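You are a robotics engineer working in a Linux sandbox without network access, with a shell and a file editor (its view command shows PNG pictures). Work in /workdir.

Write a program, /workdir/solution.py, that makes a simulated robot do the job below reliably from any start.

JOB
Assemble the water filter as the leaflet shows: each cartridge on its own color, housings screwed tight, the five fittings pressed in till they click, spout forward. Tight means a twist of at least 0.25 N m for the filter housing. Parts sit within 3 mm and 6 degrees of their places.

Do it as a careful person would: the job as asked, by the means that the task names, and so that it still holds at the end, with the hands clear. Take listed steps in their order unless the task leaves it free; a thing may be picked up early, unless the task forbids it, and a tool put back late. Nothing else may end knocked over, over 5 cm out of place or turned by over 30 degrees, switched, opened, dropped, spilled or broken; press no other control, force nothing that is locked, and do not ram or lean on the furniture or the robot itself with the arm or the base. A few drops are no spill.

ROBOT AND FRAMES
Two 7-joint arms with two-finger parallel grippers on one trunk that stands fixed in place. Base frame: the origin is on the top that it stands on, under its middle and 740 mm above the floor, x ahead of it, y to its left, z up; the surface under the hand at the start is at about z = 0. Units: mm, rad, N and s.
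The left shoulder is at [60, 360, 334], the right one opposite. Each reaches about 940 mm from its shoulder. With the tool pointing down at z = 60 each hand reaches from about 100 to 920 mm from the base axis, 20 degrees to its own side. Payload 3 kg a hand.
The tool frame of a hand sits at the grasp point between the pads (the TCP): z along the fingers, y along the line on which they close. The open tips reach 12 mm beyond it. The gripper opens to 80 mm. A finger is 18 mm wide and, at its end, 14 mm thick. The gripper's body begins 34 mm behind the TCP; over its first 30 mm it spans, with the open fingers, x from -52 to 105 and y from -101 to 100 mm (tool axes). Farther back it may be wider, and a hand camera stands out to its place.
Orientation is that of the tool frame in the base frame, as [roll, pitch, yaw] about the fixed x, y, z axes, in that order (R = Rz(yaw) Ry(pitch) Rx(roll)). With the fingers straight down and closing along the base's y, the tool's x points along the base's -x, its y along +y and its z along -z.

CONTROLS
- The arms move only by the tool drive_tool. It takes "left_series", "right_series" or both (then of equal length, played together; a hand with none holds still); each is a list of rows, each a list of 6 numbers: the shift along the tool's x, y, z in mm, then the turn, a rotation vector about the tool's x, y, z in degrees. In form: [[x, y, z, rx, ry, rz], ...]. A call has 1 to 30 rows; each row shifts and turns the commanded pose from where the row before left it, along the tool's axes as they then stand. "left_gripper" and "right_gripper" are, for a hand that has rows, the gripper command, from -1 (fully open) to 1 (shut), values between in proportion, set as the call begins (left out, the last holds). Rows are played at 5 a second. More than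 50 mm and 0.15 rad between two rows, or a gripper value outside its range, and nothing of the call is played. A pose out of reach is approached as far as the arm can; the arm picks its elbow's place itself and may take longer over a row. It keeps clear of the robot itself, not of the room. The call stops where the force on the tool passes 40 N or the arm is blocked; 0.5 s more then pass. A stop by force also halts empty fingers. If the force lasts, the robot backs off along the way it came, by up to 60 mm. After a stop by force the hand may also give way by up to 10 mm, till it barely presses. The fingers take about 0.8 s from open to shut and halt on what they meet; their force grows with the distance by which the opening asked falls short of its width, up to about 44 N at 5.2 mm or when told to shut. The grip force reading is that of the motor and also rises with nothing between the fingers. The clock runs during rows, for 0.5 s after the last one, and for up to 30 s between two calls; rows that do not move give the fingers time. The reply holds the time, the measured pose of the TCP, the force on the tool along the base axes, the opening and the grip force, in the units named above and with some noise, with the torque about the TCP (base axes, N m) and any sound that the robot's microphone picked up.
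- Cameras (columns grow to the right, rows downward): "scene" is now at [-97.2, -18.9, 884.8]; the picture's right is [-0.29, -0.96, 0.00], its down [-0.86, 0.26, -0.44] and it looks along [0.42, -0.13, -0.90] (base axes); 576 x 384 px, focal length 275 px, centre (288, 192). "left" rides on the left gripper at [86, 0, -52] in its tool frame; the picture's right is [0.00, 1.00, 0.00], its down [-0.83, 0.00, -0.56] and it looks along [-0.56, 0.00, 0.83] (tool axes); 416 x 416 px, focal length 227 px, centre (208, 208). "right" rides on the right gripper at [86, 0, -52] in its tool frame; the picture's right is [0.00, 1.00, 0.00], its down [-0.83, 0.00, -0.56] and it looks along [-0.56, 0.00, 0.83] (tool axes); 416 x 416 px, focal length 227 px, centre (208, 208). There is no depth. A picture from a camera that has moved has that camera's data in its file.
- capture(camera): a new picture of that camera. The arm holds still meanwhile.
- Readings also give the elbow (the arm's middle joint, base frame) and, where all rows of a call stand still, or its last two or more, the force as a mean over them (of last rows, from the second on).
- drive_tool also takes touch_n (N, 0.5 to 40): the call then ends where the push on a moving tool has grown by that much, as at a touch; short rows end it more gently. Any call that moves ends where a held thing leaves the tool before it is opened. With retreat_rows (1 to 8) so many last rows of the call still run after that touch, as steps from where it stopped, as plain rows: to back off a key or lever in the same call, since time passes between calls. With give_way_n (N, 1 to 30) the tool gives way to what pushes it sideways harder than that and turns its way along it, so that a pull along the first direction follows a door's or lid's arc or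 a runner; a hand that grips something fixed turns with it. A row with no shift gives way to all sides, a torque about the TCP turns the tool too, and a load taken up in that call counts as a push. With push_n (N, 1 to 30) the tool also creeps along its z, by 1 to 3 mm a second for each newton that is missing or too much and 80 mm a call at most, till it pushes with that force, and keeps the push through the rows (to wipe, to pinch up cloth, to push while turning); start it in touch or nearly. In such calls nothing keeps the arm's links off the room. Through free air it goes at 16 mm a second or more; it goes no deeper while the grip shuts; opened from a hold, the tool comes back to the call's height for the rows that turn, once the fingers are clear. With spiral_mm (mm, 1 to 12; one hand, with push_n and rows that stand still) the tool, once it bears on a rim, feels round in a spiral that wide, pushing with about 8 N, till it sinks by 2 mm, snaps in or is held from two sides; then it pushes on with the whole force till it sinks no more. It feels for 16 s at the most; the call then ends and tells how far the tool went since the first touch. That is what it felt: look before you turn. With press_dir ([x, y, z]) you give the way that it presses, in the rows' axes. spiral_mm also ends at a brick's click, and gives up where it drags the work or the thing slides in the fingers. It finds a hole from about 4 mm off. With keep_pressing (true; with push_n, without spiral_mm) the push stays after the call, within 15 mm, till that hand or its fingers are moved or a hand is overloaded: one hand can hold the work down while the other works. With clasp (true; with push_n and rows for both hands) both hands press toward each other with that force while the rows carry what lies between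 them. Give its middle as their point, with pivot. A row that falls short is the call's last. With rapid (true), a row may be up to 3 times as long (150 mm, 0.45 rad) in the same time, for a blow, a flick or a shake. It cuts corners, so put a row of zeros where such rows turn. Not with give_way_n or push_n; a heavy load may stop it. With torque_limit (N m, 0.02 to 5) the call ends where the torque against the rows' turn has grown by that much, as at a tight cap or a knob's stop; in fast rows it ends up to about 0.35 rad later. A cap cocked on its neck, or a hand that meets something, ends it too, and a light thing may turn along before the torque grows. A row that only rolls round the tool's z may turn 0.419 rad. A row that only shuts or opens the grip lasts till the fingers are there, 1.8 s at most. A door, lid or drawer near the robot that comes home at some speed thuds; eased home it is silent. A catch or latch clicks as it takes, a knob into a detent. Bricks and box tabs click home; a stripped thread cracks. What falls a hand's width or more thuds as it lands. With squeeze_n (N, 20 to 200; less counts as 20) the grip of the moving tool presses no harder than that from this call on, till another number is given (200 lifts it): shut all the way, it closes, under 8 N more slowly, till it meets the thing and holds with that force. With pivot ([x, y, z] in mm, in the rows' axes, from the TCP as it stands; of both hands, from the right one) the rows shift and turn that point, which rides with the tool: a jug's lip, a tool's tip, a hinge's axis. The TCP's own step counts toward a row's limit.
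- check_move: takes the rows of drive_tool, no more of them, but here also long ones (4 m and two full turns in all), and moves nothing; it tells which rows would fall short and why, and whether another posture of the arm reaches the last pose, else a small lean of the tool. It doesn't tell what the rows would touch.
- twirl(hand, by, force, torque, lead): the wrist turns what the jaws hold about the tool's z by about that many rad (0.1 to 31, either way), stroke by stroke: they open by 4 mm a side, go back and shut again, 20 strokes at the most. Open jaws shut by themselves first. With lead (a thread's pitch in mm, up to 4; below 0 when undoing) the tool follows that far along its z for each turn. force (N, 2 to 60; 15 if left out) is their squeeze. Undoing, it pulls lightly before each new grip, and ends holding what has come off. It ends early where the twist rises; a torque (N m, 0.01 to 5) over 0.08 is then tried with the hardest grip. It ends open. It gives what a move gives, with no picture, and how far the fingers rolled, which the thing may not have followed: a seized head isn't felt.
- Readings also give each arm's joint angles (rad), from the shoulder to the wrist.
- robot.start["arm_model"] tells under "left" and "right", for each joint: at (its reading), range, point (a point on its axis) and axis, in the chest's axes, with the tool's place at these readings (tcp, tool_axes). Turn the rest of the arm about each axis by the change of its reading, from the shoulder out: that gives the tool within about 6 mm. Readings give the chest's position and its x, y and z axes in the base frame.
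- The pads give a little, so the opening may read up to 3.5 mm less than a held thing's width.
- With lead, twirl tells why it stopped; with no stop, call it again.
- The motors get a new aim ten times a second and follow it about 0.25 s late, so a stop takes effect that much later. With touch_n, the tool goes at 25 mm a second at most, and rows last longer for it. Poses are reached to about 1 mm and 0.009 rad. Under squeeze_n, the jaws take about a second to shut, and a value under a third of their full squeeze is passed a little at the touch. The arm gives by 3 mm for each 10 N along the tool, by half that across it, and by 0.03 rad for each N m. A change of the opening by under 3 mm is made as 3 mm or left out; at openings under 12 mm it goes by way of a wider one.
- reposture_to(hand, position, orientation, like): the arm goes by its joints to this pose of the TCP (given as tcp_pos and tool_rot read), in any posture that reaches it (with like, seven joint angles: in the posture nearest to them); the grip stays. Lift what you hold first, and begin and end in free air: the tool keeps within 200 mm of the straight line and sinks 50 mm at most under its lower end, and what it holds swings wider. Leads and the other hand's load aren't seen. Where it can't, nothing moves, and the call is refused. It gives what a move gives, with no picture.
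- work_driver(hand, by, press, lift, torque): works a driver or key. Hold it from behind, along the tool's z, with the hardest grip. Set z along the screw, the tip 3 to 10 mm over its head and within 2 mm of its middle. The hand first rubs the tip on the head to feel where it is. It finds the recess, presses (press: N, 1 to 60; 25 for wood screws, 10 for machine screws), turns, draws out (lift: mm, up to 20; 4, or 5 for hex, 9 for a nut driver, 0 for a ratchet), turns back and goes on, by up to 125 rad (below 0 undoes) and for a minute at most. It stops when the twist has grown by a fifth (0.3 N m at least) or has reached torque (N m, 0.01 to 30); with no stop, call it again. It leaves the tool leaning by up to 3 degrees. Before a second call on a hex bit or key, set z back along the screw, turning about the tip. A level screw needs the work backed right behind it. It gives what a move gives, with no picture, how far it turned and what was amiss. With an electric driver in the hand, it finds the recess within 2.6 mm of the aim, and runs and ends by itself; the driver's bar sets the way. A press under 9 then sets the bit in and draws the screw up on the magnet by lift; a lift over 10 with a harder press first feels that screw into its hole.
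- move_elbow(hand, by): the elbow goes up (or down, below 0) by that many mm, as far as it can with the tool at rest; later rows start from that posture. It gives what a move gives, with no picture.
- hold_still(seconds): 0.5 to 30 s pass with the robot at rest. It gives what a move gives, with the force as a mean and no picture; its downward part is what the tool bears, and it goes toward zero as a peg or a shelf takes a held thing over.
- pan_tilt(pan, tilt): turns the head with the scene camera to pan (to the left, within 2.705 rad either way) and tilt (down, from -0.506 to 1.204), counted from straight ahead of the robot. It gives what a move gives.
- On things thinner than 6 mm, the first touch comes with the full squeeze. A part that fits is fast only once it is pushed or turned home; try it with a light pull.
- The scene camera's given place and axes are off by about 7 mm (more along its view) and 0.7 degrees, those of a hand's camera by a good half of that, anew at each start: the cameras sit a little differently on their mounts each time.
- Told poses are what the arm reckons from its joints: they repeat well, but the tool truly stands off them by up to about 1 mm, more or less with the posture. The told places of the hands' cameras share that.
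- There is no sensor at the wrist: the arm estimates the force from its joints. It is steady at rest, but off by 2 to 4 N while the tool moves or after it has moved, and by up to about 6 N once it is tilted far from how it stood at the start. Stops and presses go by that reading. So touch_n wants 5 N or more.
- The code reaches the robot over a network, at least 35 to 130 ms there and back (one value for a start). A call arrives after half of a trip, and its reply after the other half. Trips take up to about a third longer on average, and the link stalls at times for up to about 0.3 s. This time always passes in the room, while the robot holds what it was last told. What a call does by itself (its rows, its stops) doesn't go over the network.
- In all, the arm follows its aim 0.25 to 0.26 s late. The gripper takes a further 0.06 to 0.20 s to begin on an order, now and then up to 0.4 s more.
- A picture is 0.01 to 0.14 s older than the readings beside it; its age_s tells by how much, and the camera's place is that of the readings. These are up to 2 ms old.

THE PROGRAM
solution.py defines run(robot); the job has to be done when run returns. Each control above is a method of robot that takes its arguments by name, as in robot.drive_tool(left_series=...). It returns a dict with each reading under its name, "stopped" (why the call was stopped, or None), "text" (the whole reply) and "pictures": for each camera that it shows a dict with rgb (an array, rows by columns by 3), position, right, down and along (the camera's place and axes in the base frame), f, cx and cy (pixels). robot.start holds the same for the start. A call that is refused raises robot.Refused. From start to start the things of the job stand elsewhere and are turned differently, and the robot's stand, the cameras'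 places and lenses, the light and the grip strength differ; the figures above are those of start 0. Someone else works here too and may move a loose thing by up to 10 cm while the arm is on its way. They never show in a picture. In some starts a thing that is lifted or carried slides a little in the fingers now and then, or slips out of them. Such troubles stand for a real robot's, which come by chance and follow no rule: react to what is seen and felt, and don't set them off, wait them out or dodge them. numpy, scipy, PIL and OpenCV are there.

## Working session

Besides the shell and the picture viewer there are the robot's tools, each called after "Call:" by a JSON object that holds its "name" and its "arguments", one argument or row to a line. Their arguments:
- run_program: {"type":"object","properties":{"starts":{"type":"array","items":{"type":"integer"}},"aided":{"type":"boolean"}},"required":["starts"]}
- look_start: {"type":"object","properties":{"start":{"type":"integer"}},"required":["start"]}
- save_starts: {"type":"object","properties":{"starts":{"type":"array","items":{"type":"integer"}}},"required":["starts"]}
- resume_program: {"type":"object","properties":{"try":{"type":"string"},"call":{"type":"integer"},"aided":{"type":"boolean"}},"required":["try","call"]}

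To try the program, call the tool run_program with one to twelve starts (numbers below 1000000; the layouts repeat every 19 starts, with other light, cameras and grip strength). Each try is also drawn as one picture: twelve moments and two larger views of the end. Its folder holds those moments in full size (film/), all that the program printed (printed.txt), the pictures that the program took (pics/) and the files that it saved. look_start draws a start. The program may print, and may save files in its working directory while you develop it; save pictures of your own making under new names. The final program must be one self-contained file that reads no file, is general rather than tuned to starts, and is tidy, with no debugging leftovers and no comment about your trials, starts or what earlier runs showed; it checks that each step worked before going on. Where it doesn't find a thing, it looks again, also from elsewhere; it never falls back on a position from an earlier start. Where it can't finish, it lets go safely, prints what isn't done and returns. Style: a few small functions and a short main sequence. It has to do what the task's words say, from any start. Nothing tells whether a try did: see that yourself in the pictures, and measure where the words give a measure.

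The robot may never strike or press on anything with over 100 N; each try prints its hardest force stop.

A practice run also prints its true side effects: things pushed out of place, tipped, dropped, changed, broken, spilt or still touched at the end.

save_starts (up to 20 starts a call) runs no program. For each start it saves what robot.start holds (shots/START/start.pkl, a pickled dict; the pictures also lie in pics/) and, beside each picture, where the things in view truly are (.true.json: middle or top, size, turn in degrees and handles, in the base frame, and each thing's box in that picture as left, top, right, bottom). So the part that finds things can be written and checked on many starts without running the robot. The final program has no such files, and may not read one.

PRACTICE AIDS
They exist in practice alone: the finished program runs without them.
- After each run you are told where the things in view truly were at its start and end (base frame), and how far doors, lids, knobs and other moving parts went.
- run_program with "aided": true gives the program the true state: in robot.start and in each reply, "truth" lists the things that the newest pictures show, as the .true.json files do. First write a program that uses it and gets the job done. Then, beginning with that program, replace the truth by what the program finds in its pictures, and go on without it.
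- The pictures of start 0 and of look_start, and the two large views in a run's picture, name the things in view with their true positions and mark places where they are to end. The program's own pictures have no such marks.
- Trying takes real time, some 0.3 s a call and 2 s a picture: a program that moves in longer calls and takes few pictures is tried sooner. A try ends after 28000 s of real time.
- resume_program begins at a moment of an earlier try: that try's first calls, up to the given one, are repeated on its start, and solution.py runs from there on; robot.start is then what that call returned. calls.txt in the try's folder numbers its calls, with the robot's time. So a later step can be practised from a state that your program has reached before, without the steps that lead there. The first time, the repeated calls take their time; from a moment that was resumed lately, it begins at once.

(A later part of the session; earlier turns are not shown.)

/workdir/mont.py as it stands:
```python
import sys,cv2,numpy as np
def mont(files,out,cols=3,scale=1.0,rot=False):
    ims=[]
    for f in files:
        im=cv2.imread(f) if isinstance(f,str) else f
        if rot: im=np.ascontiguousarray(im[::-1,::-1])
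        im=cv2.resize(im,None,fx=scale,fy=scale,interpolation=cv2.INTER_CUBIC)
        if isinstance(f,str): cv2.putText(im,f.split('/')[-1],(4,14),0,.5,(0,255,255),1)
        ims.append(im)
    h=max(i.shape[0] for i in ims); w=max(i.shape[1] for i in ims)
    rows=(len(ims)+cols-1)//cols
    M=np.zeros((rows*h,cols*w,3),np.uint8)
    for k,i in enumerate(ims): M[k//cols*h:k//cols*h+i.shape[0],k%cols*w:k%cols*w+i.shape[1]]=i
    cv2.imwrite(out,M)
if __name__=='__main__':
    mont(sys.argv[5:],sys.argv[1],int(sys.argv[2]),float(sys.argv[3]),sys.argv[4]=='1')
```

Call:
{"name": "run_program", "arguments": {
  "starts": [21,22,24,25,28,29,31,32,33,35,36,37],
  "aided": true
}}

```text
start 21: the program ran to its end; ended at 1772 s after 890 calls; force stops 0; side effects: none; picture: runs/023_start21/film.png
truly, at the start (base frame, mm): sediment cartridge middle [350.0, 454.0, 49.0], turned -162.0 degrees; carbon cartridge middle [435.0, 241.0, 39.0], turned 82.0 degrees; mineral cartridge middle [306.0, 541.0, 49.0], turned 50.0 degrees; filter housing middle [494.0, -60.0, 38.0], turned -19.0 degrees; filter housing middle [408.0, -95.0, 39.0], turned -178.0 degrees; filter housing middle [462.0, -219.0, 39.0], turned -135.0 degrees; inlet elbow middle [149.0, -72.0, 9.0], turned 148.0 degrees; pressure gauge middle [155.0, -180.0, 18.0], turned -1.0 degrees; flush stopper middle [206.0, -81.0, 20.0], turned 127.0 degrees; tap knob middle [319.0, -293.0, 26.0], turned 42.0 degrees; filter spout middle [300.0, -250.0, 74.0], turned -90.0 degrees; gray rib board middle [326.0, 499.0, 9.0], turned -82.0 degrees; water filter leaflet middle [645.0, 150.0, 133.0], turned -90.0 degrees; gray peg board middle [360.0, -165.0, 13.0], turned -90.0 degrees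; filter base middle [305.0, 150.0, 32.0], turned -90.0 degrees
truly, at the end (base frame, mm): seal ring middle [335.0, 149.0, 41.0], turned -108.0 degrees; sediment cartridge middle [336.0, 236.0, 78.0], turned 41.0 degrees; seal ring middle [335.0, 64.0, 41.0], turned 129.0 degrees; carbon cartridge middle [336.0, 150.0, 78.0], turned 174.0 degrees; seal ring middle [336.0, 235.0, 41.0], turned -67.0 degrees; mineral cartridge middle [335.0, 64.0, 78.0], turned -69.0 degrees; filter housing middle [336.0, 236.0, 96.0], turned -4.0 degrees; filter housing middle [335.0, 150.0, 96.0], turned -38.0 degrees; filter housing middle [335.0, 64.0, 96.0], turned 33.0 degrees; inlet elbow middle [262.0, 266.0, 62.0], turned -90.0 degrees; pressure gauge middle [262.0, 202.0, 59.0], turned 145.0 degrees; flush stopper middle [261.0, 146.0, 57.0], turned 167.0 degrees; tap knob middle [261.0, 94.0, 57.0], turned 9.0 degrees; filter spout middle [237.0, 42.0, 102.0], turned -91.0 degrees
END t1772 real 2695 cpu 231 setbacks 0 The water filter is assembled.

start 22: the program ran to its end; ended at 1688 s after 858 calls; force stops 1, the hardest at 40 N; side effects: none; picture: runs/023_start22/film.png
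truly, at the start (base frame, mm): seal ring middle [239.0, 582.0, 21.0], turned -94.0 degrees; sediment cartridge middle [451.0, 472.0, 49.0], turned -171.0 degrees; carbon cartridge middle [488.0, 269.0, 39.0], turned 43.0 degrees; mineral cartridge middle [369.0, 479.0, 49.0], turned 178.0 degrees; filter housing middle [489.0, -50.0, 38.0], turned -80.0 degrees; filter housing middle [534.0, -160.0, 35.0], turned 38.0 degrees; filter housing middle [417.0, -149.0, 39.0], turned 9.0 degrees; inlet elbow middle [181.0, -72.0, 14.0], turned 171.0 degrees; pressure gauge middle [172.0, -17.0, 18.0], turned -58.0 degrees; flush stopper middle [132.0, -227.0, 10.0], turned 120.0 degrees; tap knob middle [466.0, -130.0, 25.0], turned -91.0 degrees; filter spout middle [294.0, -240.0, 74.0], turned -90.0 degrees; water filter leaflet middle [645.0, 150.0, 133.0], turned -90.0 degrees; gray rib board middle [338.0, 486.0, 9.0], turned -94.0 degrees; gray peg board middle [355.0, -155.0, 13.0], turned -90.0 degrees; filter base middle [305.0, 150.0, 32.0], turned -90.0 degrees
truly, at the end (base frame, mm): seal ring middle [334.0, 62.0, 41.0], turned -8.0 degrees; sediment cartridge middle [337.0, 234.0, 78.0], turned -76.0 degrees; seal ring middle [337.0, 148.0, 41.0], turned -172.0 degrees; carbon cartridge middle [337.0, 149.0, 78.0], turned -179.0 degrees; seal ring middle [337.0, 235.0, 41.0], turned 35.0 degrees; mineral cartridge middle [335.0, 62.0, 78.0], turned 99.0 degrees; filter housing middle [337.0, 234.0, 96.0], turned 89.0 degrees; filter housing middle [335.0, 62.0, 96.0], turned 61.0 degrees; filter housing middle [336.0, 148.0, 96.0], turned 34.0 degrees; inlet elbow middle [264.0, 265.0, 62.0], turned -92.0 degrees; pressure gauge middle [263.0,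 201.0, 59.0], turned 152.0 degrees; flush stopper middle [262.0, 145.0, 57.0], turned 177.0 degrees; tap knob middle [262.0, 93.0, 57.0], turned -55.0 degrees; filter spout middle [237.0, 41.0, 102.0], turned -90.0 degrees
END t1688 real 2643 cpu 252 setbacks 0 The water filter is assembled.

start 24: the program ran to its end; ended at 1952 s after 952 calls; force stops 0; side effects: none; picture: runs/023_start24/film.png
truly, at the start (base frame, mm): sediment cartridge middle [391.0, 460.0, 49.0], turned 41.0 degrees; carbon cartridge middle [380.0, 335.0, 49.0], turned 140.0 degrees; seal ring middle [220.0, 360.0, 21.0], turned -87.0 degrees; mineral cartridge middle [349.0, 581.0, 49.0], turned -20.0 degrees; filter housing middle [435.0, 173.0, 29.0], turned -173.0 degrees; filter housing middle [489.0, -171.0, 39.0], turned -159.0 degrees; filter housing middle [516.0, -273.0, 38.0], turned -67.0 degrees; inlet elbow middle [177.0, -126.0, 11.0], turned -109.0 degrees; pressure gauge middle [277.0, -294.0, 28.0], turned 64.0 degrees; flush stopper middle [218.0, -292.0, 20.0], turned -31.0 degrees; tap knob middle [410.0, -144.0, 26.0], turned -125.0 degrees; filter spout middle [296.0, -242.0, 74.0], turned -88.0 degrees; water filter leaflet middle [611.0, 223.0, 133.0], turned -91.0 degrees; filter base middle [305.0, 150.0, 32.0], turned -90.0 degrees; gray rib board middle [320.0, 456.0, 9.0], turned -87.0 degrees; gray peg board middle [353.0, -154.0, 13.0], turned -88.0 degrees
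truly, at the end (base frame, mm): seal ring middle [334.0, 150.0, 41.0], turned 149.0 degrees; sediment cartridge middle [336.0, 236.0, 78.0], turned -1.0 degrees; seal ring middle [334.0, 63.0, 41.0], turned -65.0 degrees; carbon cartridge middle [335.0, 151.0, 78.0], turned 75.0 degrees; seal ring middle [336.0, 237.0, 41.0], turned -121.0 degrees; mineral cartridge middle [334.0, 65.0, 78.0], turned -147.0 degrees; filter housing middle [336.0, 236.0, 96.0], turned 131.0 degrees; filter housing middle [335.0, 150.0, 96.0], turned -79.0 degrees; filter housing middle [334.0, 64.0, 96.0], turned -14.0 degrees; inlet elbow middle [262.0, 267.0, 62.0], turned -91.0 degrees; pressure gauge middle [262.0, 203.0, 59.0], turned -46.0 degrees; flush stopper middle [261.0, 147.0, 57.0], turned -172.0 degrees; tap knob middle [261.0, 95.0, 57.0], turned 65.0 degrees; filter spout middle [236.0, 43.0, 102.0], turned -90.0 degrees
END t1952 real 2961 cpu 295 setbacks 1 The water filter is assembled.

start 25: the program ran to its end; ended at 1927 s after 844 calls; force stops 0; side effects: none; picture: runs/023_start25/film.png
truly, at the start (base frame, mm): sediment cartridge middle [465.0, 395.0, 49.0], turned 41.0 degrees; carbon cartridge middle [492.0, 307.0, 49.0], turned -170.0 degrees; seal ring middle [239.0, 356.0, 21.0], turned -91.0 degrees; mineral cartridge middle [328.0, 635.0, 18.0], turned 180.0 degrees; filter housing middle [441.0, 23.0, 29.0], turned -160.0 degrees; filter housing middle [516.0, -180.0, 39.0], turned -178.0 degrees; filter housing middle [503.0, -55.0, 38.0], turned 69.0 degrees; inlet elbow middle [203.0, -218.0, 19.0], turned 152.0 degrees; pressure gauge middle [220.0, -321.0, 19.0], turned 178.0 degrees; flush stopper middle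 [152.0, -192.0, 10.0], turned 54.0 degrees; tap knob middle [361.0, -170.0, 25.0], turned -90.0 degrees; filter spout middle [294.0, -240.0, 74.0], turned -90.0 degrees; water filter leaflet middle [645.0, 150.0, 133.0], turned -90.0 degrees; gray rib board middle [345.0, 445.0, 9.0], turned -91.0 degrees; red t-shirt middle [852.0, -188.0, 22.0], its own corners (two of the hem, then the upper outer ends) [[801.0, -195.0, 5.0], [820.0, -186.0, 2.0], [890.0, -245.0, 1.0], [768.0, -110.0, 1.0]], the middle of its top edge [900.0, -144.0, 2.0], 23% lying open; gray peg board middle [355.0, -155.0, 13.0], turned -90.0 degrees
truly, at the end (base frame, mm): seal ring middle [345.0, 146.0, 53.0], turned 119.0 degrees; sediment cartridge middle [465.0, 395.0, 49.0], turned 41.0 degrees; seal ring middle [240.0, 446.0, 21.0], turned -90.0 degrees; carbon cartridge middle [492.0, 307.0, 49.0], turned -170.0 degrees; seal ring middle [239.0, 356.0, 21.0], turned -91.0 degrees; mineral cartridge middle [328.0, 635.0, 18.0], turned 180.0 degrees; filter housing middle [441.0, 23.0, 29.0], turned -160.0 degrees; filter housing middle [516.0, -180.0, 39.0], turned -178.0 degrees; filter housing middle [503.0, -55.0, 38.0], turned 69.0 degrees; inlet elbow middle [203.0, -218.0, 19.0], turned 152.0 degrees; pressure gauge middle [220.0, -321.0, 19.0], turned 178.0 degrees; flush stopper middle [152.0, -192.0, 10.0], turned 54.0 degrees; tap knob middle [361.0, -170.0, 25.0], turned -90.0 degrees; filter spout middle [294.0, -240.0, 74.0], turned -90.0 degrees
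END t1927 real 3207 cpu 904 setbacks 19 Not done: seal ring, seal ring, seal ring, sediment cartridge, carbon cartridge, mineral cartridge, filter housing, filter housing, filter housing, inlet elbow, pressure gauge, flush stopper, tap knob, filter spout

start 28: the program ran to its end; ended at 649 s after 320 calls; force stops 0; side effects: none; picture: runs/023_start28/film.png
truly, at the start (base frame, mm): sediment cartridge middle [415.0, 504.0, 49.0], turned 43.0 degrees; carbon cartridge middle [474.0, 260.0, 39.0], turned -30.0 degrees; seal ring middle [205.0, 375.0, 21.0], turned -90.0 degrees; mineral cartridge middle [329.0, 516.0, 49.0], turned -139.0 degrees; filter housing middle [416.0, 99.0, 29.0], turned 91.0 degrees; filter housing middle [397.0, -153.0, 39.0], turned -125.0 degrees; filter housing middle [503.0, -261.0, 38.0], turned 134.0 degrees; inlet elbow middle [179.0, -238.0, 13.0], turned 110.0 degrees; pressure gauge middle [299.0, -312.0, 13.0], turned -6.0 degrees; flush stopper middle [169.0, -118.0, 10.0], turned 115.0 degrees; tap knob middle [356.0, -293.0, 26.0], turned -23.0 degrees; filter spout middle [294.0, -240.0, 74.0], turned -90.0 degrees; water filter leaflet middle [637.0, 121.0, 133.0], turned -91.0 degrees; gray rib board middle [310.0, 465.0, 9.0], turned -90.0 degrees; gray peg board middle [355.0, -155.0, 13.0], turned -90.0 degrees; filter base middle [305.0, 150.0, 32.0], turned -90.0 degrees
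truly, at the end (base frame, mm): seal ring middle [335.0, 150.0, 42.0], turned 111.0 degrees; sediment cartridge middle [415.0, 504.0, 49.0], turned 43.0 degrees; seal ring middle [203.0, 468.0, 21.0], turned -91.0 degrees; carbon cartridge middle [474.0, 260.0, 39.0], turned -30.0 degrees; seal ring middle [334.0, 237.0, 42.0], turned 167.0 degrees; mineral cartridge middle [329.0, 516.0, 49.0], turned -139.0 degrees; filter housing middle [416.0, 99.0, 29.0], turned 91.0 degrees; filter housing middle [397.0, -153.0, 39.0], turned -125.0 degrees; filter housing middle [503.0, -261.0, 38.0], turned 134.0 degrees; inlet elbow middle [179.0, -238.0, 13.0], turned 110.0 degrees; pressure gauge middle [299.0, -312.0, 13.0], turned -6.0 degrees; flush stopper middle [169.0, -118.0, 10.0], turned 115.0 degrees; tap knob middle [356.0, -293.0, 26.0], turned -23.0 degrees; filter spout middle [294.0, -240.0, 74.0], turned -90.0 degrees
END t648 real 1175 cpu 210 setbacks 7 Not done: seal ring, sediment cartridge, carbon cartridge, mineral cartridge, filter housing, filter housing, filter housing, inlet elbow, pressure gauge, flush stopper, tap knob, filter spout

start 29: the program ran to its end; ended at 1968 s after 992 calls; force stops 1, the hardest at 40 N; side effects: none; picture: runs/023_start29/film.png
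truly, at the start (base frame, mm): sediment cartridge middle [464.0, 478.0, 49.0], turned 161.0 degrees; carbon cartridge middle [476.0, 233.0, 39.0], turned -179.0 degrees; mineral cartridge middle [352.0, 525.0, 49.0], turned 168.0 degrees; filter housing middle [506.0, 48.0, 29.0], turned -87.0 degrees; filter housing middle [430.0, -183.0, 39.0], turned -33.0 degrees; filter housing middle [479.0, -279.0, 38.0], turned 38.0 degrees; inlet elbow middle [161.0, -163.0, 9.0], turned -63.0 degrees; pressure gauge middle [260.0, -304.0, 18.0], turned 66.0 degrees; flush stopper middle [157.0, -234.0, 9.0], turned 176.0 degrees; tap knob middle [325.0, -279.0, 26.0], turned 86.0 degrees; filter spout middle [294.0, -240.0, 74.0], turned -90.0 degrees; water filter leaflet middle [645.0, 150.0, 133.0], turned -90.0 degrees; gray rib board middle [317.0, 490.0, 9.0], turned -81.0 degrees; red t-shirt middle [852.0, -188.0, 22.0], its own corners (two of the hem, then the upper outer ends) [[801.0, -195.0, 5.0], [820.0, -186.0, 2.0], [890.0, -245.0, 1.0], [768.0, -110.0, 1.0]], the middle of its top edge [900.0, -144.0, 2.0], 23% lying open; gray peg board middle [355.0, -155.0, 13.0], turned -90.0 degrees; filter base middle [305.0, 150.0, 32.0], turned -90.0 degrees
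truly, at the end (base frame, mm): seal ring middle [335.0, 149.0, 41.0], turned -137.0 degrees; sediment cartridge middle [335.0, 235.0, 78.0], turned 114.0 degrees; seal ring middle [334.0, 64.0, 41.0], turned 172.0 degrees; carbon cartridge middle [335.0, 151.0, 78.0], turned -125.0 degrees; seal ring middle [336.0, 236.0, 41.0], turned -69.0 degrees; mineral cartridge middle [335.0, 64.0, 78.0], turned 51.0 degrees; filter housing middle [334.0, 64.0, 96.0], turned 98.0 degrees; filter housing middle [335.0, 236.0, 96.0], turned -22.0 degrees; filter housing middle [335.0, 150.0, 96.0], turned -65.0 degrees; inlet elbow middle [261.0, 266.0, 62.0], turned -90.0 degrees; pressure gauge middle [261.0, 202.0, 59.0], turned -8.0 degrees; flush stopper middle [261.0, 146.0, 57.0], turned -104.0 degrees; tap knob middle [260.0, 94.0, 57.0], turned -29.0 degrees; filter spout middle [237.0, 42.0, 102.0], turned -90.0 degrees
END t1968 real 2996 cpu 312 setbacks 1 The water filter is assembled.

start 31: the program ran to its end; ended at 1954 s after 1002 calls; force stops 1, the hardest at 40 N; side effects: none; picture: runs/023_start31/film.png
truly, at the start (base frame, mm): sediment cartridge middle [362.0, 475.0, 49.0], turned -8.0 degrees; carbon cartridge middle [426.0, 270.0, 18.0], turned 178.0 degrees; mineral cartridge middle [456.0, 438.0, 49.0], turned 141.0 degrees; filter housing middle [397.0, -83.0, 39.0], turned -79.0 degrees; filter housing middle [394.0, -159.0, 38.0], turned -109.0 degrees; filter housing middle [470.0, -244.0, 38.0], turned -154.0 degrees; inlet elbow middle [177.0, -51.0, 14.0], turned 169.0 degrees; pressure gauge middle [205.0, -138.0, 28.0], turned -70.0 degrees; flush stopper middle [185.0, -285.0, 13.0], turned -129.0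 degrees; tap knob middle [371.0, -257.0, 26.0], turned 129.0 degrees; filter spout middle [297.0, -243.0, 74.0], turned -88.0 degrees; water filter leaflet middle [645.0, 150.0, 133.0], turned -90.0 degrees; gray rib board middle [312.0, 475.0, 9.0], turned -91.0 degrees; gray peg board middle [355.0, -156.0, 13.0], turned -88.0 degrees; red t-shirt middle [852.0, -188.0, 22.0], its own corners (two of the hem, then the upper outer ends) [[801.0, -194.0, 5.0], [820.0, -186.0, 2.0], [890.0, -245.0, 1.0], [768.0, -109.0, 1.0]], the middle of its top edge [900.0, -143.0, 2.0], 23% lying open; filter base middle [305.0, 150.0, 32.0], turned -90.0 degrees
truly, at the end (base frame, mm): seal ring middle [333.0, 63.0, 41.0], turned 68.0 degrees; sediment cartridge middle [335.0, 234.0, 78.0], turned -35.0 degrees; seal ring middle [334.0, 149.0, 41.0], turned -54.0 degrees; carbon cartridge middle [334.0, 149.0, 78.0], turned 136.0 degrees; seal ring middle [334.0, 233.0, 41.0], turned 168.0 degrees; mineral cartridge middle [334.0, 62.0, 78.0], turned -15.0 degrees; filter housing middle [334.0, 62.0, 96.0], turned -74.0 degrees; filter housing middle [334.0, 148.0, 96.0], turned -156.0 degrees; filter housing middle [334.0, 234.0, 96.0], turned 172.0 degrees; inlet elbow middle [261.0, 265.0, 62.0], turned -92.0 degrees; pressure gauge middle [260.0, 201.0, 59.0], turned 116.0 degrees; flush stopper middle [260.0, 145.0, 57.0], turned 175.0 degrees; tap knob middle [260.0, 93.0, 57.0], turned -84.0 degrees; filter spout middle [236.0, 40.0, 102.0], turned -89.0 degrees
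END t1954 real 2922 cpu 255 setbacks 0 The water filter is assembled.

start 32: the program ran to its end; ended at 1749 s after 895 calls; force stops 0; side effects: none; picture: runs/023_start32/film.png
truly, at the start (base frame, mm): seal ring middle [252.0, 433.0, 21.0], turned -87.0 degrees; sediment cartridge middle [439.0, 464.0, 49.0], turned 144.0 degrees; seal ring middle [256.0, 343.0, 21.0], turned -87.0 degrees; carbon cartridge middle [333.0, 259.0, 49.0], turned 142.0 degrees; seal ring middle [260.0, 253.0, 21.0], turned -87.0 degrees; mineral cartridge middle [464.0, 369.0, 49.0], turned -173.0 degrees; filter housing middle [453.0, 0.0, 29.0], turned -44.0 degrees; filter housing middle [479.0, -214.0, 39.0], turned 155.0 degrees; filter housing middle [493.0, -346.0, 39.0], turned 124.0 degrees; inlet elbow middle [205.0, -302.0, 19.0], turned -91.0 degrees; pressure gauge middle [232.0, -402.0, 18.0], turned -153.0 degrees; flush stopper middle [150.0, -247.0, 9.0], turned 157.0 degrees; tap knob middle [366.0, -248.0, 26.0], turned -150.0 degrees; filter spout middle [294.0, -340.0, 74.0], turned -90.0 degrees; water filter leaflet middle [645.0, 50.0, 133.0], turned -90.0 degrees; gray rib board middle [361.0, 348.0, 9.0], turned -87.0 degrees
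truly, at the end (base frame, mm): seal ring middle [333.0, -37.0, 41.0], turned -39.0 degrees; sediment cartridge middle [335.0, 135.0, 78.0], turned 74.0 degrees; seal ring middle [334.0, 49.0, 42.0], turned 37.0 degrees; carbon cartridge middle [335.0, 50.0, 78.0], turned -91.0 degrees; seal ring middle [335.0, 135.0, 41.0], turned -76.0 degrees; mineral cartridge middle [334.0, -37.0, 78.0], turned 141.0 degrees; filter housing middle [335.0, 49.0, 97.0], turned -60.0 degrees; filter housing middle [335.0, 135.0, 96.0], turned -49.0 degrees; filter housing middle [335.0, -37.0, 96.0], turned -62.0 degrees; inlet elbow middle [262.0, 166.0, 62.0], turned -91.0 degrees; pressure gauge middle [261.0, 102.0, 59.0], turned 16.0 degrees; flush stopper middle [261.0, 46.0, 57.0], turned -140.0 degrees; tap knob middle [261.0, -6.0, 57.0], turned 45.0 degrees; filter spout middle [237.0, -58.0, 102.0], turned -90.0 degrees
END t1749 real 2757 cpu 279 setbacks 0 The water filter is assembled.

start 33: the program ran to its end; ended at 1926 s after 940 calls; force stops 2, the hardest at 46 N; side effects: none; picture: runs/023_start33/film.png
truly, at the start (base frame, mm): seal ring middle [256.0, 456.0, 21.0], turned -95.0 degrees; sediment cartridge middle [488.0, 276.0, 49.0], turned 7.0 degrees; seal ring middle [248.0, 367.0, 21.0], turned -95.0 degrees; carbon cartridge middle [495.0, 127.0, 39.0], turned -38.0 degrees; seal ring middle [240.0, 277.0, 21.0], turned -95.0 degrees; mineral cartridge middle [340.0, 489.0, 49.0], turned 110.0 degrees; filter housing middle [433.0, 0.0, 29.0], turned 173.0 degrees; filter housing middle [435.0, -192.0, 39.0], turned -4.0 degrees; filter housing middle [404.0, -310.0, 39.0], turned 15.0 degrees; inlet elbow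 middle [186.0, -160.0, 19.0], turned 118.0 degrees; pressure gauge middle [166.0, -241.0, 18.0], turned 117.0 degrees; flush stopper middle [252.0, -430.0, 9.0], turned -10.0 degrees; tap knob middle [580.0, -324.0, 16.0], turned -161.0 degrees; filter spout middle [294.0, -330.0, 74.0], turned -88.0 degrees; gray rib board middle [353.0, 357.0, 9.0], turned -95.0 degrees; red t-shirt middle [852.0, -288.0, 22.0], its own corners (two of the hem, then the upper outer ends) [[801.0, -295.0, 5.0], [820.0, -286.0, 2.0], [890.0, -345.0, 1.0], [768.0, -210.0, 1.0]], the middle of its top edge [900.0, -244.0, 2.0], 23% lying open
truly, at the end (base frame, mm): seal ring middle [335.0, -36.0, 42.0], turned -77.0 degrees; sediment cartridge middle [337.0, 136.0, 78.0], turned 25.0 degrees; seal ring middle [336.0, 49.0, 42.0], turned 40.0 degrees; carbon cartridge middle [335.0, 50.0, 78.0], turned 124.0 degrees; seal ring middle [337.0, 135.0, 41.0], turned 125.0 degrees; mineral cartridge middle [335.0, -36.0, 78.0], turned -143.0 degrees; filter housing middle [336.0, 50.0, 97.0], turned -173.0 degrees; filter housing middle [337.0, 136.0, 96.0], turned -80.0 degrees; filter housing middle [335.0, -36.0, 96.0], turned -81.0 degrees; inlet elbow middle [263.0, 166.0, 62.0], turned -93.0 degrees; pressure gauge middle [262.0, 102.0, 59.0], turned -109.0 degrees; flush stopper middle [262.0, 46.0, 57.0], turned 40.0 degrees; tap knob middle [262.0, -6.0, 57.0], turned 147.0 degrees; filter spout middle [237.0, -57.0, 102.0], turned -92.0 degrees
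END t1926 real 3018 cpu 316 setbacks 1 The water filter is assembled.

start 35: the program ran to its end; ended at 2215 s after 1140 calls; force stops 0; side effects: none; picture: runs/023_start35/film.png
truly, at the start (base frame, mm): seal ring middle [237.0, 229.0, 21.0], turned -88.0 degrees; sediment cartridge middle [302.0, 327.0, 18.0], turned 7.0 degrees; seal ring middle [240.0, 139.0, 21.0], turned -88.0 degrees; carbon cartridge middle [421.0, -142.0, 39.0], turned 130.0 degrees; seal ring middle [243.0, 49.0, 21.0], turned -88.0 degrees; mineral cartridge middle [423.0, 273.0, 49.0], turned 99.0 degrees; filter housing middle [451.0, -325.0, 38.0], turned -112.0 degrees; filter housing middle [453.0, -402.0, 38.0], turned 131.0 degrees; filter housing middle [523.0, -536.0, 37.0], turned -108.0 degrees; pressure gauge middle [276.0, -448.0, 28.0], turned -94.0 degrees; tap knob middle [361.0, -446.0, 26.0], turned 27.0 degrees; filter spout middle [294.0, -540.0, 74.0], turned -90.0 degrees; water filter leaflet middle [639.0, -94.0, 133.0], turned -90.0 degrees; gray peg board middle [355.0, -455.0, 13.0], turned -90.0 degrees; filter base middle [305.0, -150.0, 32.0], turned -90.0 degrees; gray rib board middle [345.0, 142.0, 9.0], turned -88.0 degrees
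truly, at the end (base frame, mm): sediment cartridge middle [334.0, -65.0, 78.0], turned 28.0 degrees; carbon cartridge middle [334.0, -151.0, 78.0], turned 67.0 degrees; mineral cartridge middle [334.0, -237.0, 78.0], turned -12.0 degrees; filter housing middle [334.0, -151.0, 96.0], turned -168.0 degrees; filter housing middle [334.0, -65.0, 97.0], turned -129.0 degrees; filter housing middle [334.0, -237.0, 96.0], turned -138.0 degrees; inlet elbow middle [260.0, -35.0, 62.0], turned -90.0 degrees; pressure gauge middle [260.0, -99.0, 59.0], turned 6.0 degrees; flush stopper middle [260.0, -155.0, 57.0], turned -180.0 degrees; tap knob middle [260.0, -207.0, 57.0], turned 15.0 degrees; filter spout middle [467.0, -599.0, 13.0], turned -84.0 degrees
END t2215 real 3275 cpu 377 setbacks 2 Not done: filter spout

start 36: the program ran to its end; ended at 2429 s after 1177 calls; force stops 1, the hardest at 61 N; side effects: none; picture: runs/023_start36/film.png
truly, at the start (base frame, mm): seal ring middle [256.0, 236.0, 21.0], turned -91.0 degrees; sediment cartridge middle [457.0, 148.0, 49.0], turned -2.0 degrees; seal ring middle [254.0, 146.0, 21.0], turned -91.0 degrees; carbon cartridge middle [394.0, 49.0, 49.0], turned -111.0 degrees; seal ring middle [252.0, 56.0, 21.0], turned -91.0 degrees; mineral cartridge middle [321.0, 275.0, 49.0], turned 90.0 degrees; filter housing middle [473.0, -136.0, 29.0], turned 68.0 degrees; filter housing middle [418.0, -461.0, 39.0], turned 154.0 degrees; filter housing middle [434.0, -599.0, 37.0], turned -122.0 degrees; flush stopper middle [295.0, -402.0, 19.0], turned -30.0 degrees; tap knob middle [372.0, -660.0, 16.0], turned 110.0 degrees; filter spout middle [294.0, -540.0, 74.0], turned -90.0 degrees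; water filter leaflet middle [645.0, -150.0, 133.0], turned -90.0 degrees; gray peg board middle [355.0, -455.0, 13.0], turned -90.0 degrees; filter base middle [305.0, -150.0, 32.0], turned -90.0 degrees; gray rib board middle [359.0, 143.0, 9.0], turned -91.0 degrees
truly, at the end (base frame, mm): sediment cartridge middle [334.0, -63.0, 78.0], turned 17.0 degrees; carbon cartridge middle [335.0, -149.0, 78.0], turned 78.0 degrees; mineral cartridge middle [335.0, -235.0, 78.0], turned -119.0 degrees; filter housing middle [335.0, -235.0, 96.0], turned -128.0 degrees; filter housing middle [334.0, -63.0, 96.0], turned 133.0 degrees; filter housing middle [334.0, -149.0, 96.0], turned -125.0 degrees; inlet elbow middle [260.0, -33.0, 62.0], turned -90.0 degrees; flush stopper middle [260.0, -153.0, 57.0], turned 176.0 degrees; tap knob middle [261.0, -205.0, 57.0], turned -44.0 degrees; filter spout middle [295.0, -540.0, 74.0], turned -90.0 degrees
END t2428 real 3862 cpu 651 setbacks 9 Not done: pressure gauge, filter spout

start 37: the program ran to its end; ended at 1903 s after 948 calls; force stops 1, the hardest at 40 N; side effects: none; picture: runs/023_start37/film.png
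truly, at the start (base frame, mm): seal ring middle [251.0, 502.0, 21.0], turned -95.0 degrees; sediment cartridge middle [398.0, 402.0, 49.0], turned 22.0 degrees; seal ring middle [243.0, 412.0, 21.0], turned -95.0 degrees; carbon cartridge middle [418.0, 178.0, 39.0], turned -35.0 degrees; seal ring middle [235.0, 322.0, 21.0], turned -95.0 degrees; mineral cartridge middle [424.0, 488.0, 49.0], turned -101.0 degrees; filter housing middle [445.0, -44.0, 29.0], turned -122.0 degrees; filter housing middle [372.0, -181.0, 39.0], turned 1.0 degrees; filter housing middle [467.0, -242.0, 39.0], turned 36.0 degrees; inlet elbow middle [270.0, -133.0, 19.0], turned -129.0 degrees; pressure gauge middle [147.0, -166.0, 18.0], turned 35.0 degrees; flush stopper middle [288.0, -438.0, 9.0], turned 106.0 degrees; tap knob middle [343.0, -254.0, 26.0], turned -43.0 degrees; filter spout middle [294.0, -340.0, 74.0], turned -90.0 degrees; water filter leaflet middle [645.0, 50.0, 133.0], turned -90.0 degrees; gray rib board middle [347.0, 403.0, 9.0], turned -95.0 degrees
truly, at the end (base frame, mm): seal ring middle [336.0, -37.0, 41.0], turned 146.0 degrees; sediment cartridge middle [336.0, 136.0, 78.0], turned -8.0 degrees; seal ring middle [336.0, 136.0, 41.0], turned -156.0 degrees; carbon cartridge middle [336.0, 49.0, 78.0], turned -30.0 degrees; seal ring middle [337.0, 50.0, 41.0], turned 84.0 degrees; mineral cartridge middle [335.0, -37.0, 78.0], turned -79.0 degrees; filter housing middle [335.0, -36.0, 96.0], turned 53.0 degrees; filter housing middle [336.0, 136.0, 96.0], turned -41.0 degrees; filter housing middle [336.0, 50.0, 96.0], turned -101.0 degrees; inlet elbow middle [262.0, 166.0, 62.0], turned -90.0 degrees; pressure gauge middle [262.0, 102.0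, 59.0], turned -84.0 degrees; flush stopper middle [262.0, 46.0, 57.0], turned 2.0 degrees; tap knob middle [262.0, -6.0, 57.0], turned 142.0 degrees; filter spout middle [238.0, -59.0, 102.0], turned -88.0 degrees
END t1903 real 2921 cpu 284 setbacks 1 The water filter is assembled.
```

```bash
cd /workdir
grep -v "survey" runs/023_start25/out.txt | cut -c1-210 | head -90
```

```text
 #55 see seal ring 0.24 at [252. 365.  27.] lean 60 err [13.5  9.3  5.8] tilt 0 
  slow plan 17
#55 t115 MOVE seal ring: right tilt 90 w5/8 cost 2.0,0.0,0.1 rise 44,44 -> None [142.  38.  25.] lean 60
 #60 refit seal ring 0.05>0.18 by [ 7.6 -4.8  0. ] 0.0deg; at [260. 361.  27.] lean 60 err [21.1  4.6  5.8] tilt 0
  #60 SETBACK the seal ring is not where it was
seal ring: the seal ring is not where it was
 #90 see seal ring 0.21 at [254. 453.  29.] lean 75 err [13.6  6.8  7.6] tilt 0 
  slow plan 27
#90 t214 MOVE seal ring: right tilt 90 w5/8 cost 2.0,0.0,0.1 rise 44,44 -> None [142.  38.  25.] lean 60
 #99 refit seal ring 0.08>0.05 by [ 12.6 -18.    0. ] 0.0deg; at [266. 435.  29.] lean 75 err [ 26.2 -11.2   7.6] tilt 0
  #99 SETBACK the seal ring is not where it was
seal ring: the seal ring is not where it was
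 #130 see seal ring 0.23 at [221. 437.   3.] lean 0 err [-19.2  -8.7 -18.5] tilt 0 
#130 t328 MOVE seal ring: left tilt 0 w5/7 cost 0.0,2.0,2.6 rise 56,56 -> filter base [335.  64.  57.] lean 0
 #136 refit seal ring 0.04>0.06 by [12.1 -4.3  0. ] 0.0deg; at [233. 433.   3.] lean 0 err [ -7.  -13.  -18.5] tilt 0
  #136 SETBACK the seal ring is not where it was
seal ring: the seal ring is not where it was
 #166 see seal ring 0.28 at [254. 454.  28.] lean 71 err [14.   7.8  7.4] tilt 0 
  slow plan 26
#166 t412 MOVE seal ring: right tilt 90 w5/8 cost 2.0,1.4,0.1 rise 44,44 -> None [142.  39.  25.] lean 60
 #175 refit seal ring 0.07>0.21 by [ 6.8 -4.5  0. ] 0.0deg; at [261. 449.  28.] lean 71 err [20.9  3.3  7.4] tilt 0
  #175 SETBACK the seal ring is not where it was
seal ring: the seal ring is not where it was
 #201 see seal ring 0.21 at [247. 527.  27.] lean 60 err [ 5.5 -8.7  5.7] tilt 0 
#201 t517 MOVE seal ring: left tilt -15 w5/7 cost 2.0,1.1,3.1 rise 44,56 -> filter base [335. 150.  57.] lean 0
 #205 refit seal ring 0.23>0.19 by [ 0. -2.  0.] 0.0deg; at [247. 525.  27.] lean 60 err [  5.6 -10.7   5.7] tilt 0
  #208 t531 drive l [263.2 549.2  32.9] F [0. 0. 2.] op 12.1 stopped in row 8: touch
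 #218 held seal ring 0.07>0.43 by [ 8.7 -8.7 -0.1] 33.7deg; at [344. 141. 115.] lean 34 err [ 1.8 -2.  -3.3] tilt 60
 #218 refit filter base 0.45>0.52 by [0.3 0.6 0. ] 0.0deg; at [306. 150.  32.] lean 0 hd -0 err [ 0.5  0.4 -0.5] tilt 0 yaw 0
  #220 t548 drive l [316.5 129.4  96.9] F [ 1. -0. -0.] op 3.1 stopped in row 2: touch
  #220 lowered 31.8 [-0.2 -1.8]
 #228 refit filter base 0.42>0.43 by [-0.1  0.4  0. ] 0.0deg; at [305. 150.  32.] lean 0 hd -0 err [ 0.1  0.1 -0.5] tilt 0 yaw 0
 #228 see seal ring 0.61 at [348. 141.  53.] lean 23 err [ 0.4 -0.5  1.1] tilt 22 
#228 t558 MOVE seal ring: right tilt 0 w5/7 cost 0.0,2.4,2.6 rise 68,56 -> filter base [335. 150.  57.] lean 0
 #236 refit seal ring 0.48>0.53 by [ 0.9 -0.9  0. ] 0.0deg; at [349. 141.  53.] lean 23 err [ 1.3 -1.4  1.1] tilt 22
  #239 t584 drive r [378.9 147.   60.6] F [-2.  1.  1.] op 12.8 stopped in row 5: touch
  #239 SETBACK the hand met something on its way down
seal ring: the hand met something on its way down
 #270 see seal ring 0.16 at [219. 451.  13.] lean 21 err [-20.6   5.   -8.1] tilt 0 
 #275 see seal ring 0.81 at [242. 446.   6.] lean 4 err [  2.2  -0.2 -14.9] tilt 0 (170, 170)
 #288 see seal ring 0.15 at [223. 441.   3.] lean 0 err [-16.5  -5.3 -18.5] tilt 0 
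 #316 see seal ring 0.15 at [228. 441.   8.] lean 9 err [-11.6  -4.6 -13. ] tilt 0 
  #316 SETBACK it was not found
seal ring: it was not found
 #340 see seal ring 0.18 at [246. 340.  26.] lean 58 err [  6.8 -16.1   5.2] tilt 0 
 #346 see seal ring 0.56 at [236. 354.   8.] lean 8 err [ -3.3  -1.5 -13.2] tilt 0 (170, 170)
 #352 see seal ring 0.17 at [222. 347.   3.] lean 0 err [-17.5  -9.  -18.5] tilt 0 
 #380 see seal ring 0.09 at [248. 364.  25.] lean 54 err [8.9 8.  4.1] tilt 0 
  #380 SETBACK it was not found
seal ring: it was not found
 #404 refit filter base 0.55>0.55 by [0.2 0.4 0. ] 0.2deg; at [305. 150.  32.] lean 0 hd 0 err [-0.3  0.2 -0.5] tilt 0 yaw 0
 #404 see seal ring 0.62 at [348. 142.  53.] lean 23 err [ 0.2 -0.3  0.9] tilt 22 
#404 t912 MOVE seal ring: right tilt 0 w5/7 cost 0.0,2.6,2.6 rise 68,56 -> filter base [334. 150.  57.] lean 0
 #412 refit seal ring 0.52>0.67 by [-0.3 -1.4  0. ] 0.0deg; at [348. 140.  53.] lean 23 err [-0.1 -1.7  0.9] tilt 22
  #415 t939 drive r [364.3 162.   69.1] F [-3.  1.  0.] op 12.8 stopped in row 4: touch
  #415 SETBACK the hand met something on its way down
seal ring: the hand met something on its way down
 #446 see seal ring 0.22 at [234. 440.  10.] lean 13 err [ -6.1  -5.7 -11.3] tilt 0 
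#446 t1010 MOVE seal ring: left tilt 0 w5/7 cost 0.0,1.2,2.6 rise 44,56 -> filter base [335.  64.  57.] lean 0
 #452 refit seal ring 0.16>0.47 by [-1.9  3.3  0. ] 0.0deg; at [232. 444.  10.] lean 13 err [ -8.   -2.4 -11.3] tilt 0
  #455 t1027 drive l [236.3 419.2  29.1] F [0. 2. 0.] op 12.1 stopped in row 6: touch
  #455 SETBACK the hand met something on its way down
seal ring: the hand met something on its way down
 #486 see seal ring 0.16 at [226. 438.   3.] lean 0 err [-14.4  -7.7 -18.5] tilt 0 
 #491 see seal ring 0.81 at [241. 446.   9.] lean 11 err [  1.1  -0.2 -11.7] tilt 0 (170, 170)
 #504 see seal ring 0.15 at [239. 445.   9.] lean 16 err [ -1.   -1.2 -11.8] tilt 0 
 #532 see seal ring 0.18 at [228. 441.  11.] lean 16 err [-12.5  -4.8  -9.7] tilt 0 
  #532 SETBACK it was not found
seal ring: it was not found
 #555 refit filter base 0.30>0.46 by [-2.9 -1.   0. ] 0.2deg; at [303. 148.  32.] lean 0 hd -0 err [-1.8 -1.7 -0.5] tilt 0 yaw 0
 #555 see seal ring 0.63 at [347. 140.  53.] lean 24 err [-1.  -2.1  0.8] tilt 22 
#555 t1234 MOVE seal ring: right tilt 0 w5/7 cost 0.0,2.5,2.6 rise 68,56 -> filter base [333. 148.  57.] lean 0
 #559 refit seal ring 0.39>0.66 by [1.7 1.1 0. ] 0.0deg; at [349. 141.  53.] lean 24 err [ 0.7 -1.   0.8] tilt 22
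  #562 t1254 drive r [336.9 118.1  70.7] F [-1.  1.  2.] op 12.8 stopped in row 6: touch
  #562 SETBACK the hand met something on its way down
seal ring: the hand met something on its way down
 #593 see seal ring 0.26 at [233. 441.  13.] lean 20 err [-6.9 -4.5 -8.4] tilt 0 
#593 t1320 MOVE seal ring: left tilt 0 w5/7 cost 0.0,1.8,2.6 rise 44,56 -> filter base [335.  64.  57.] lean 0
 #600 refit seal ring 0.09>0.37 by [7.7 2.2 0. ] 0.0deg; at [241. 444.  13.] lean 20 err [ 0.8 -2.3 -8.4] tilt 0
  #603 t1339 drive l [234.2 423.3  36.2] F [1. 2. 2.] op 12.1 stopped in row 6: touch
  #603 SETBACK the hand met something on its way down
seal ring: the hand met something on its way down
 #631 see seal ring 0.20 at [255. 369.  25.] lean 55 err [16.3 13.4  4.4] tilt 0 
#631 t1403 MOVE seal ring: right tilt 90 w5/8 cost 2.0,2.3,0.1 rise 44,44 -> None [142.  38.  25.] lean 60
 #637 refit seal ring 0.15>0.23 by [ 6.5 -8.7  0. ] 0.0deg; at [262. 361.  25.] lean 55 err [22.8  4.7  4.4] tilt 0
  #637 SETBACK the seal ring is not where it was
seal ring: the seal ring is not where it was
 #660 refit filter base 0.55>0.55 by [-0.4  0.5  0. ] 0.2deg; at [305. 150.  32.] lean 0 hd 0 err [-0.2  0.4 -0.5] tilt 0 yaw 0
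 #660 see seal ring 0.62 at [349. 142.  53.] lean 23 err [ 0.5 -0.1  0.9] tilt 22 
#660 t1488 MOVE seal ring: right tilt 15 w5/7 cost 2.0,1.3,1.9 rise 68,56 -> filter base [335. 150.  57.] lean 0
```

```bash
cd /workdir; grep -v "survey [^s]" runs/023_start28/out.txt | grep -v "survey sed" | cut -c1-210 | head -70
```

```text
 #49 survey seal ring 0.86 [204. 376.  20.] lean 0 
 #49 survey seal ring 0.83 [203. 557.  20.] lean 0 
 #49 survey seal ring 0.86 [204. 467.  20.] lean 0 
 #57 see seal ring 0.85 at [204. 376.  20.] lean 0 err [-1.3  1.4 -0.5] tilt 0 
#57 t118 MOVE seal ring: right tilt 35 w5/7 cost 2.2,0.4,2.9 rise 56,56 -> filter base [334. 236.  57.] lean 0
 #62 refit seal ring 0.83>0.88 by [ 0.5 -0.3  0. ] 0.0deg; at [204. 376.  20.] lean 0 err [-0.8  1.1 -0.5] tilt 0
 #72 held seal ring 0.15>0.86 by [1.4 2.5 3.6] 0.4deg; at [337. 240. 121.] lean 0 err [0.5 0.5 3.7] tilt 2
 #72 refit filter base 0.43>0.58 by [-0.4  0.6  0. ] 0.4deg; at [304. 151.  32.] lean 0 hd 0 err [-0.9  1.  -0.5] tilt 0 yaw 0
  #75 t150 drive r [356.2 223.4  70.3] F [-1.  1.  1.] op 3.3 stopped in row 8: touch
  #75 lowered 6.9 [-0.3  0.3]
 #83 refit filter base 0.37>0.54 by [-1.3  0.5  0. ] 0.2deg; at [303. 151.  32.] lean 0 hd 0 err [-1.9  0.9 -0.5] tilt 0 yaw 0
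 #83 see seal ring 0.47 at [333. 238.  42.] lean 0 err [-1.1  1.  -0.3] tilt 0 
#83 t161 PRESS
 #86 refit filter base 0.45>0.53 by [-0.7  0.8  0. ] 0.4deg; at [304. 151.  32.] lean 0 hd 0 err [-1.2  1.1 -0.5] tilt 0 yaw 0
  #90 t175 drive20 r [333.1 236.9  56.4] F [ -5. -10.  20.] op 52.5 
  fast True
 #98 refit filter base 0.38>0.50 by [-1.7  0.8  0. ] 0.2deg; at [303. 151.  32.] lean 0 hd 0 err [-2.2  1.2 -0.5] tilt 0 yaw 0
 #98 see seal ring 0.79 at [333. 238.  41.] lean 0 err [-1.1  1.  -1.1] tilt 0 
 #109 see seal ring 0.81 at [205. 555.  20.] lean 0 err [ 0.2 -0.3 -0.5] tilt 0 
#109 t206 MOVE seal ring: left tilt 0 w5/7 cost 0.0,1.3,4.2 rise 56,56 -> filter base [334. 150.  57.] lean 0
 #115 refit seal ring 0.82>0.84 by [-0.5 -0.7  0. ] 0.0deg; at [205. 554.  20.] lean 0 err [-0.4 -1.  -0.5] tilt 0
  #118 t224 drive l [193.2 578.8  30.4] F [ 0. -2.  1.] op 12.6 stopped in row 9: touch
 #136 held seal ring 0.43>0.92 by [0.5 0.5 1.2] 0.3deg; at [335. 151. 117.] lean 0 err [-0.   0.7  0.8] tilt 0
 #136 refit filter base 0.57>0.59 by [0.1 0.3 0. ] 0.5deg; at [305. 151.  32.] lean 0 hd 0 err [-0.5  0.6 -0.5] tilt 0 yaw 0
  #139 t261 drive l [353.6 132.   67.4] F [-0. -0.  0.] op 5.2 stopped in row 8: touch
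  #139 lowered 5.1 [0.  0.2]
 #149 refit filter base 0.44>0.49 by [-0.3 -0.6  0. ] 0.1deg; at [304. 150.  32.] lean 0 hd 0 err [-0.8 -0.2 -0.5] tilt 0 yaw 0
 #149 see seal ring 0.59 at [336. 150.  42.] lean 0 err [ 0.8 -0.1 -0.3] tilt 0 
#149 t274 PRESS
 #158 refit filter base 0.43>0.58 by [-0.8  1.2  0. ] 0.4deg; at [304. 152.  32.] lean 0 hd 0 err [-1.3  1.6 -0.5] tilt 0 yaw 0
  #162 t297 drive20 r [333.5 152.2  56.4] F [-4. -7. 20.] op 51.8 
  fast True
 #168 refit filter base 0.42>0.53 by [-1.4  1.3  0. ] 0.3deg; at [303. 152.  32.] lean 0 hd 0 err [-2.   1.6 -0.5] tilt 0 yaw 0
 #168 see seal ring 0.76 at [334. 152.  41.] lean 0 err [-0.9  1.6 -0.7] tilt 0 
  #168 SETBACK there is no free place to look from
seal ring: there is no free place to look from
 #185 survey seal ring 0.78 [204. 467.  20.] lean 0 
 #194 see seal ring 0.58 at [195. 472.  12.] lean 0 err [-10.3   6.8  -8.5] tilt 0 
#194 t360 MOVE seal ring: left tilt 0 w5/7 cost 0.0,3.6,2.6 rise 56,56 -> filter base [334.  65.  57.] lean 0
 #204 refit seal ring 0.06>0.45 by [ 4.1 -6.5  0. ] 0.0deg; at [199. 465.  12.] lean 0 err [-6.2  0.3 -8.5] tilt 0
  #207 t385 drive l [201.9 491.8  30.5] F [0. 1. 1.] op 12.2 stopped in row 3: touch
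  #207 SETBACK the hand met something on its way down
seal ring: the hand met something on its way down
 #228 survey seal ring 0.77 [202. 470.  20.] lean 0 
  #233 SETBACK there is no free place to look from
seal ring: there is no free place to look from
 #251 survey seal ring 0.80 [202. 470.  20.] lean 0 
  #258 SETBACK there is no free place to look from
seal ring: there is no free place to look from
 #276 survey seal ring 0.81 [202. 470.  20.] lean 0 
  #283 SETBACK there is no free place to look from
seal ring: there is no free place to look from
 #301 survey seal ring 0.79 [202. 470.  20.] lean 0 
  #301 SETBACK there is no free place to look from
seal ring: there is no free place to look from
 #317 survey seal ring 0.80 [202. 470.  20.] lean 0 
  #317 SETBACK a step of the leaflet could not be finished
Stopped: a step of the leaflet could not be finished
Not done: seal ring, sediment cartridge, carbon cartridge, mineral cartridge, filter housing, filter housing, filter housing, inlet elbow, pressure gauge, flush stopper, tap knob, filter spout
END t648 real 1175 cpu 210
```

```bash
cd /workdir; head -24 runs/023_start25/out.txt | cut -c1-150; head -8 runs/023_start28/out.txt; ls runs/023_start25/*.jpg | head -30 | tr '\n' ' '; cd runs/023_start25; python3 ../../mont.py /workdir/v/m.png 4 0.5 0 $(ls v00*.jpg | head -8)
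```

```text
 #18 survey filter base 0.46 [313. 147.  32.] lean 0 
 #47 survey peg board 0.32 [ 355. -156.   13.] lean 0 
 #47 survey rib board 0.32 [ 355. -156.    9.] lean 0 
 #47 survey leaflet 0.36 [644. 150. 132.] lean 0 
 #47 survey filter housing 0.57 [442.  22.  28.] lean 90 
 #47 survey filter housing 0.57 [503. -56.  38.] lean 90 
 #47 survey filter housing 0.56 [ 516. -182.   38.] lean 90 
 #47 survey sediment cartridge 0.42 [467. 396.  39.] lean 0 
 #47 survey carbon cartridge 0.68 [494. 308.  39.] lean 1 
 #47 survey mineral cartridge 0.74 [328. 636.  19.] lean 90 
 #47 survey seal ring 0.42 [238. 358.   2.] lean 0 
 #47 survey seal ring 0.51 [239. 447.   7.] lean 17 
 #47 survey seal ring 0.56 [240. 539.   7.] lean 12 
 #47 survey inlet elbow 0.60 [ 202. -219.   19.] lean 90 
 #47 survey pressure gauge 0.60 [ 220. -322.   19.] lean 86 
 #47 survey tap knob 0.39 [ 361. -171.   25.] lean 90 
 #47 survey flush stopper 0.72 [ 151. -192.   10.] lean 82 
 #47 survey filter spout 0.48 [ 294. -241.   75.] lean 2 
 #55 see seal ring 0.24 at [252. 365.  27.] lean 60 err [13.5  9.3  5.8] tilt 0 
  slow plan 17
#55 t115 MOVE seal ring: right tilt 90 w5/8 cost 2.0,0.0,0.1 rise 44,44 -> None [142.  38.  25.] lean 60
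 #60 refit seal ring 0.05>0.18 by [ 7.6 -4.8  0. ] 0.0deg; at [260. 361.  27.] lean 60 err [21.1  4.6  5.8] tilt 0
  #60 SETBACK the seal ring is not where it was
seal ring: the seal ring is not where it was
 #18 survey filter base 0.43 [311. 148.  32.] lean 0 
 #49 survey peg board 0.39 [ 354. -155.   13.] lean 0 
 #49 survey rib board 0.50 [309. 467.   9.] lean 0 
 #49 survey leaflet 0.53 [636. 122. 132.] lean 0 
 #49 survey filter housing 0.64 [416. 100.  28.] lean 90 
 #49 survey filter housing 0.57 [ 396. -152.   38.] lean 90 
 #49 survey filter housing 0.63 [ 503. -260.   38.] lean 90 
 #49 survey sediment cartridge 0.39 [415. 506.  49.] lean 0 
runs/023_start25/v0005.jpg runs/023_start25/v0007.jpg runs/023_start25/v0009.jpg runs/023_start25/v0014.jpg runs/023_start25/v0016.jpg runs/023_start25/v0018.jpg runs/023_start25/v0051.jpg runs/023_start25/v0055.jpg runs/023_start25/v0060.jpg runs/023_start25/v0064.jpg runs/023_start25/v0066.jpg runs/023_start25/v0068.jpg runs/023_start25/v0073.jpg runs/023_start25/v0075.jpg runs/023_start25/v0077.jpg runs/023_start25/v0083.jpg runs/023_start25/v0090.jpg runs/023_start25/v0099.jpg runs/023_start25/v0104.jpg runs/023_start25/v0106.jpg runs/023_start25/v0108.jpg runs/023_start25/v0113.jpg runs/023_start25/v0115.jpg runs/023_start25/v0117.jpg runs/023_start25/v0123.jpg runs/023_start25/v0130.jpg runs/023_start25/v0136.jpg runs/023_start25/v0142.jpg runs/023_start25/v0144.jpg runs/023_start25/v0146.jpg 
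```

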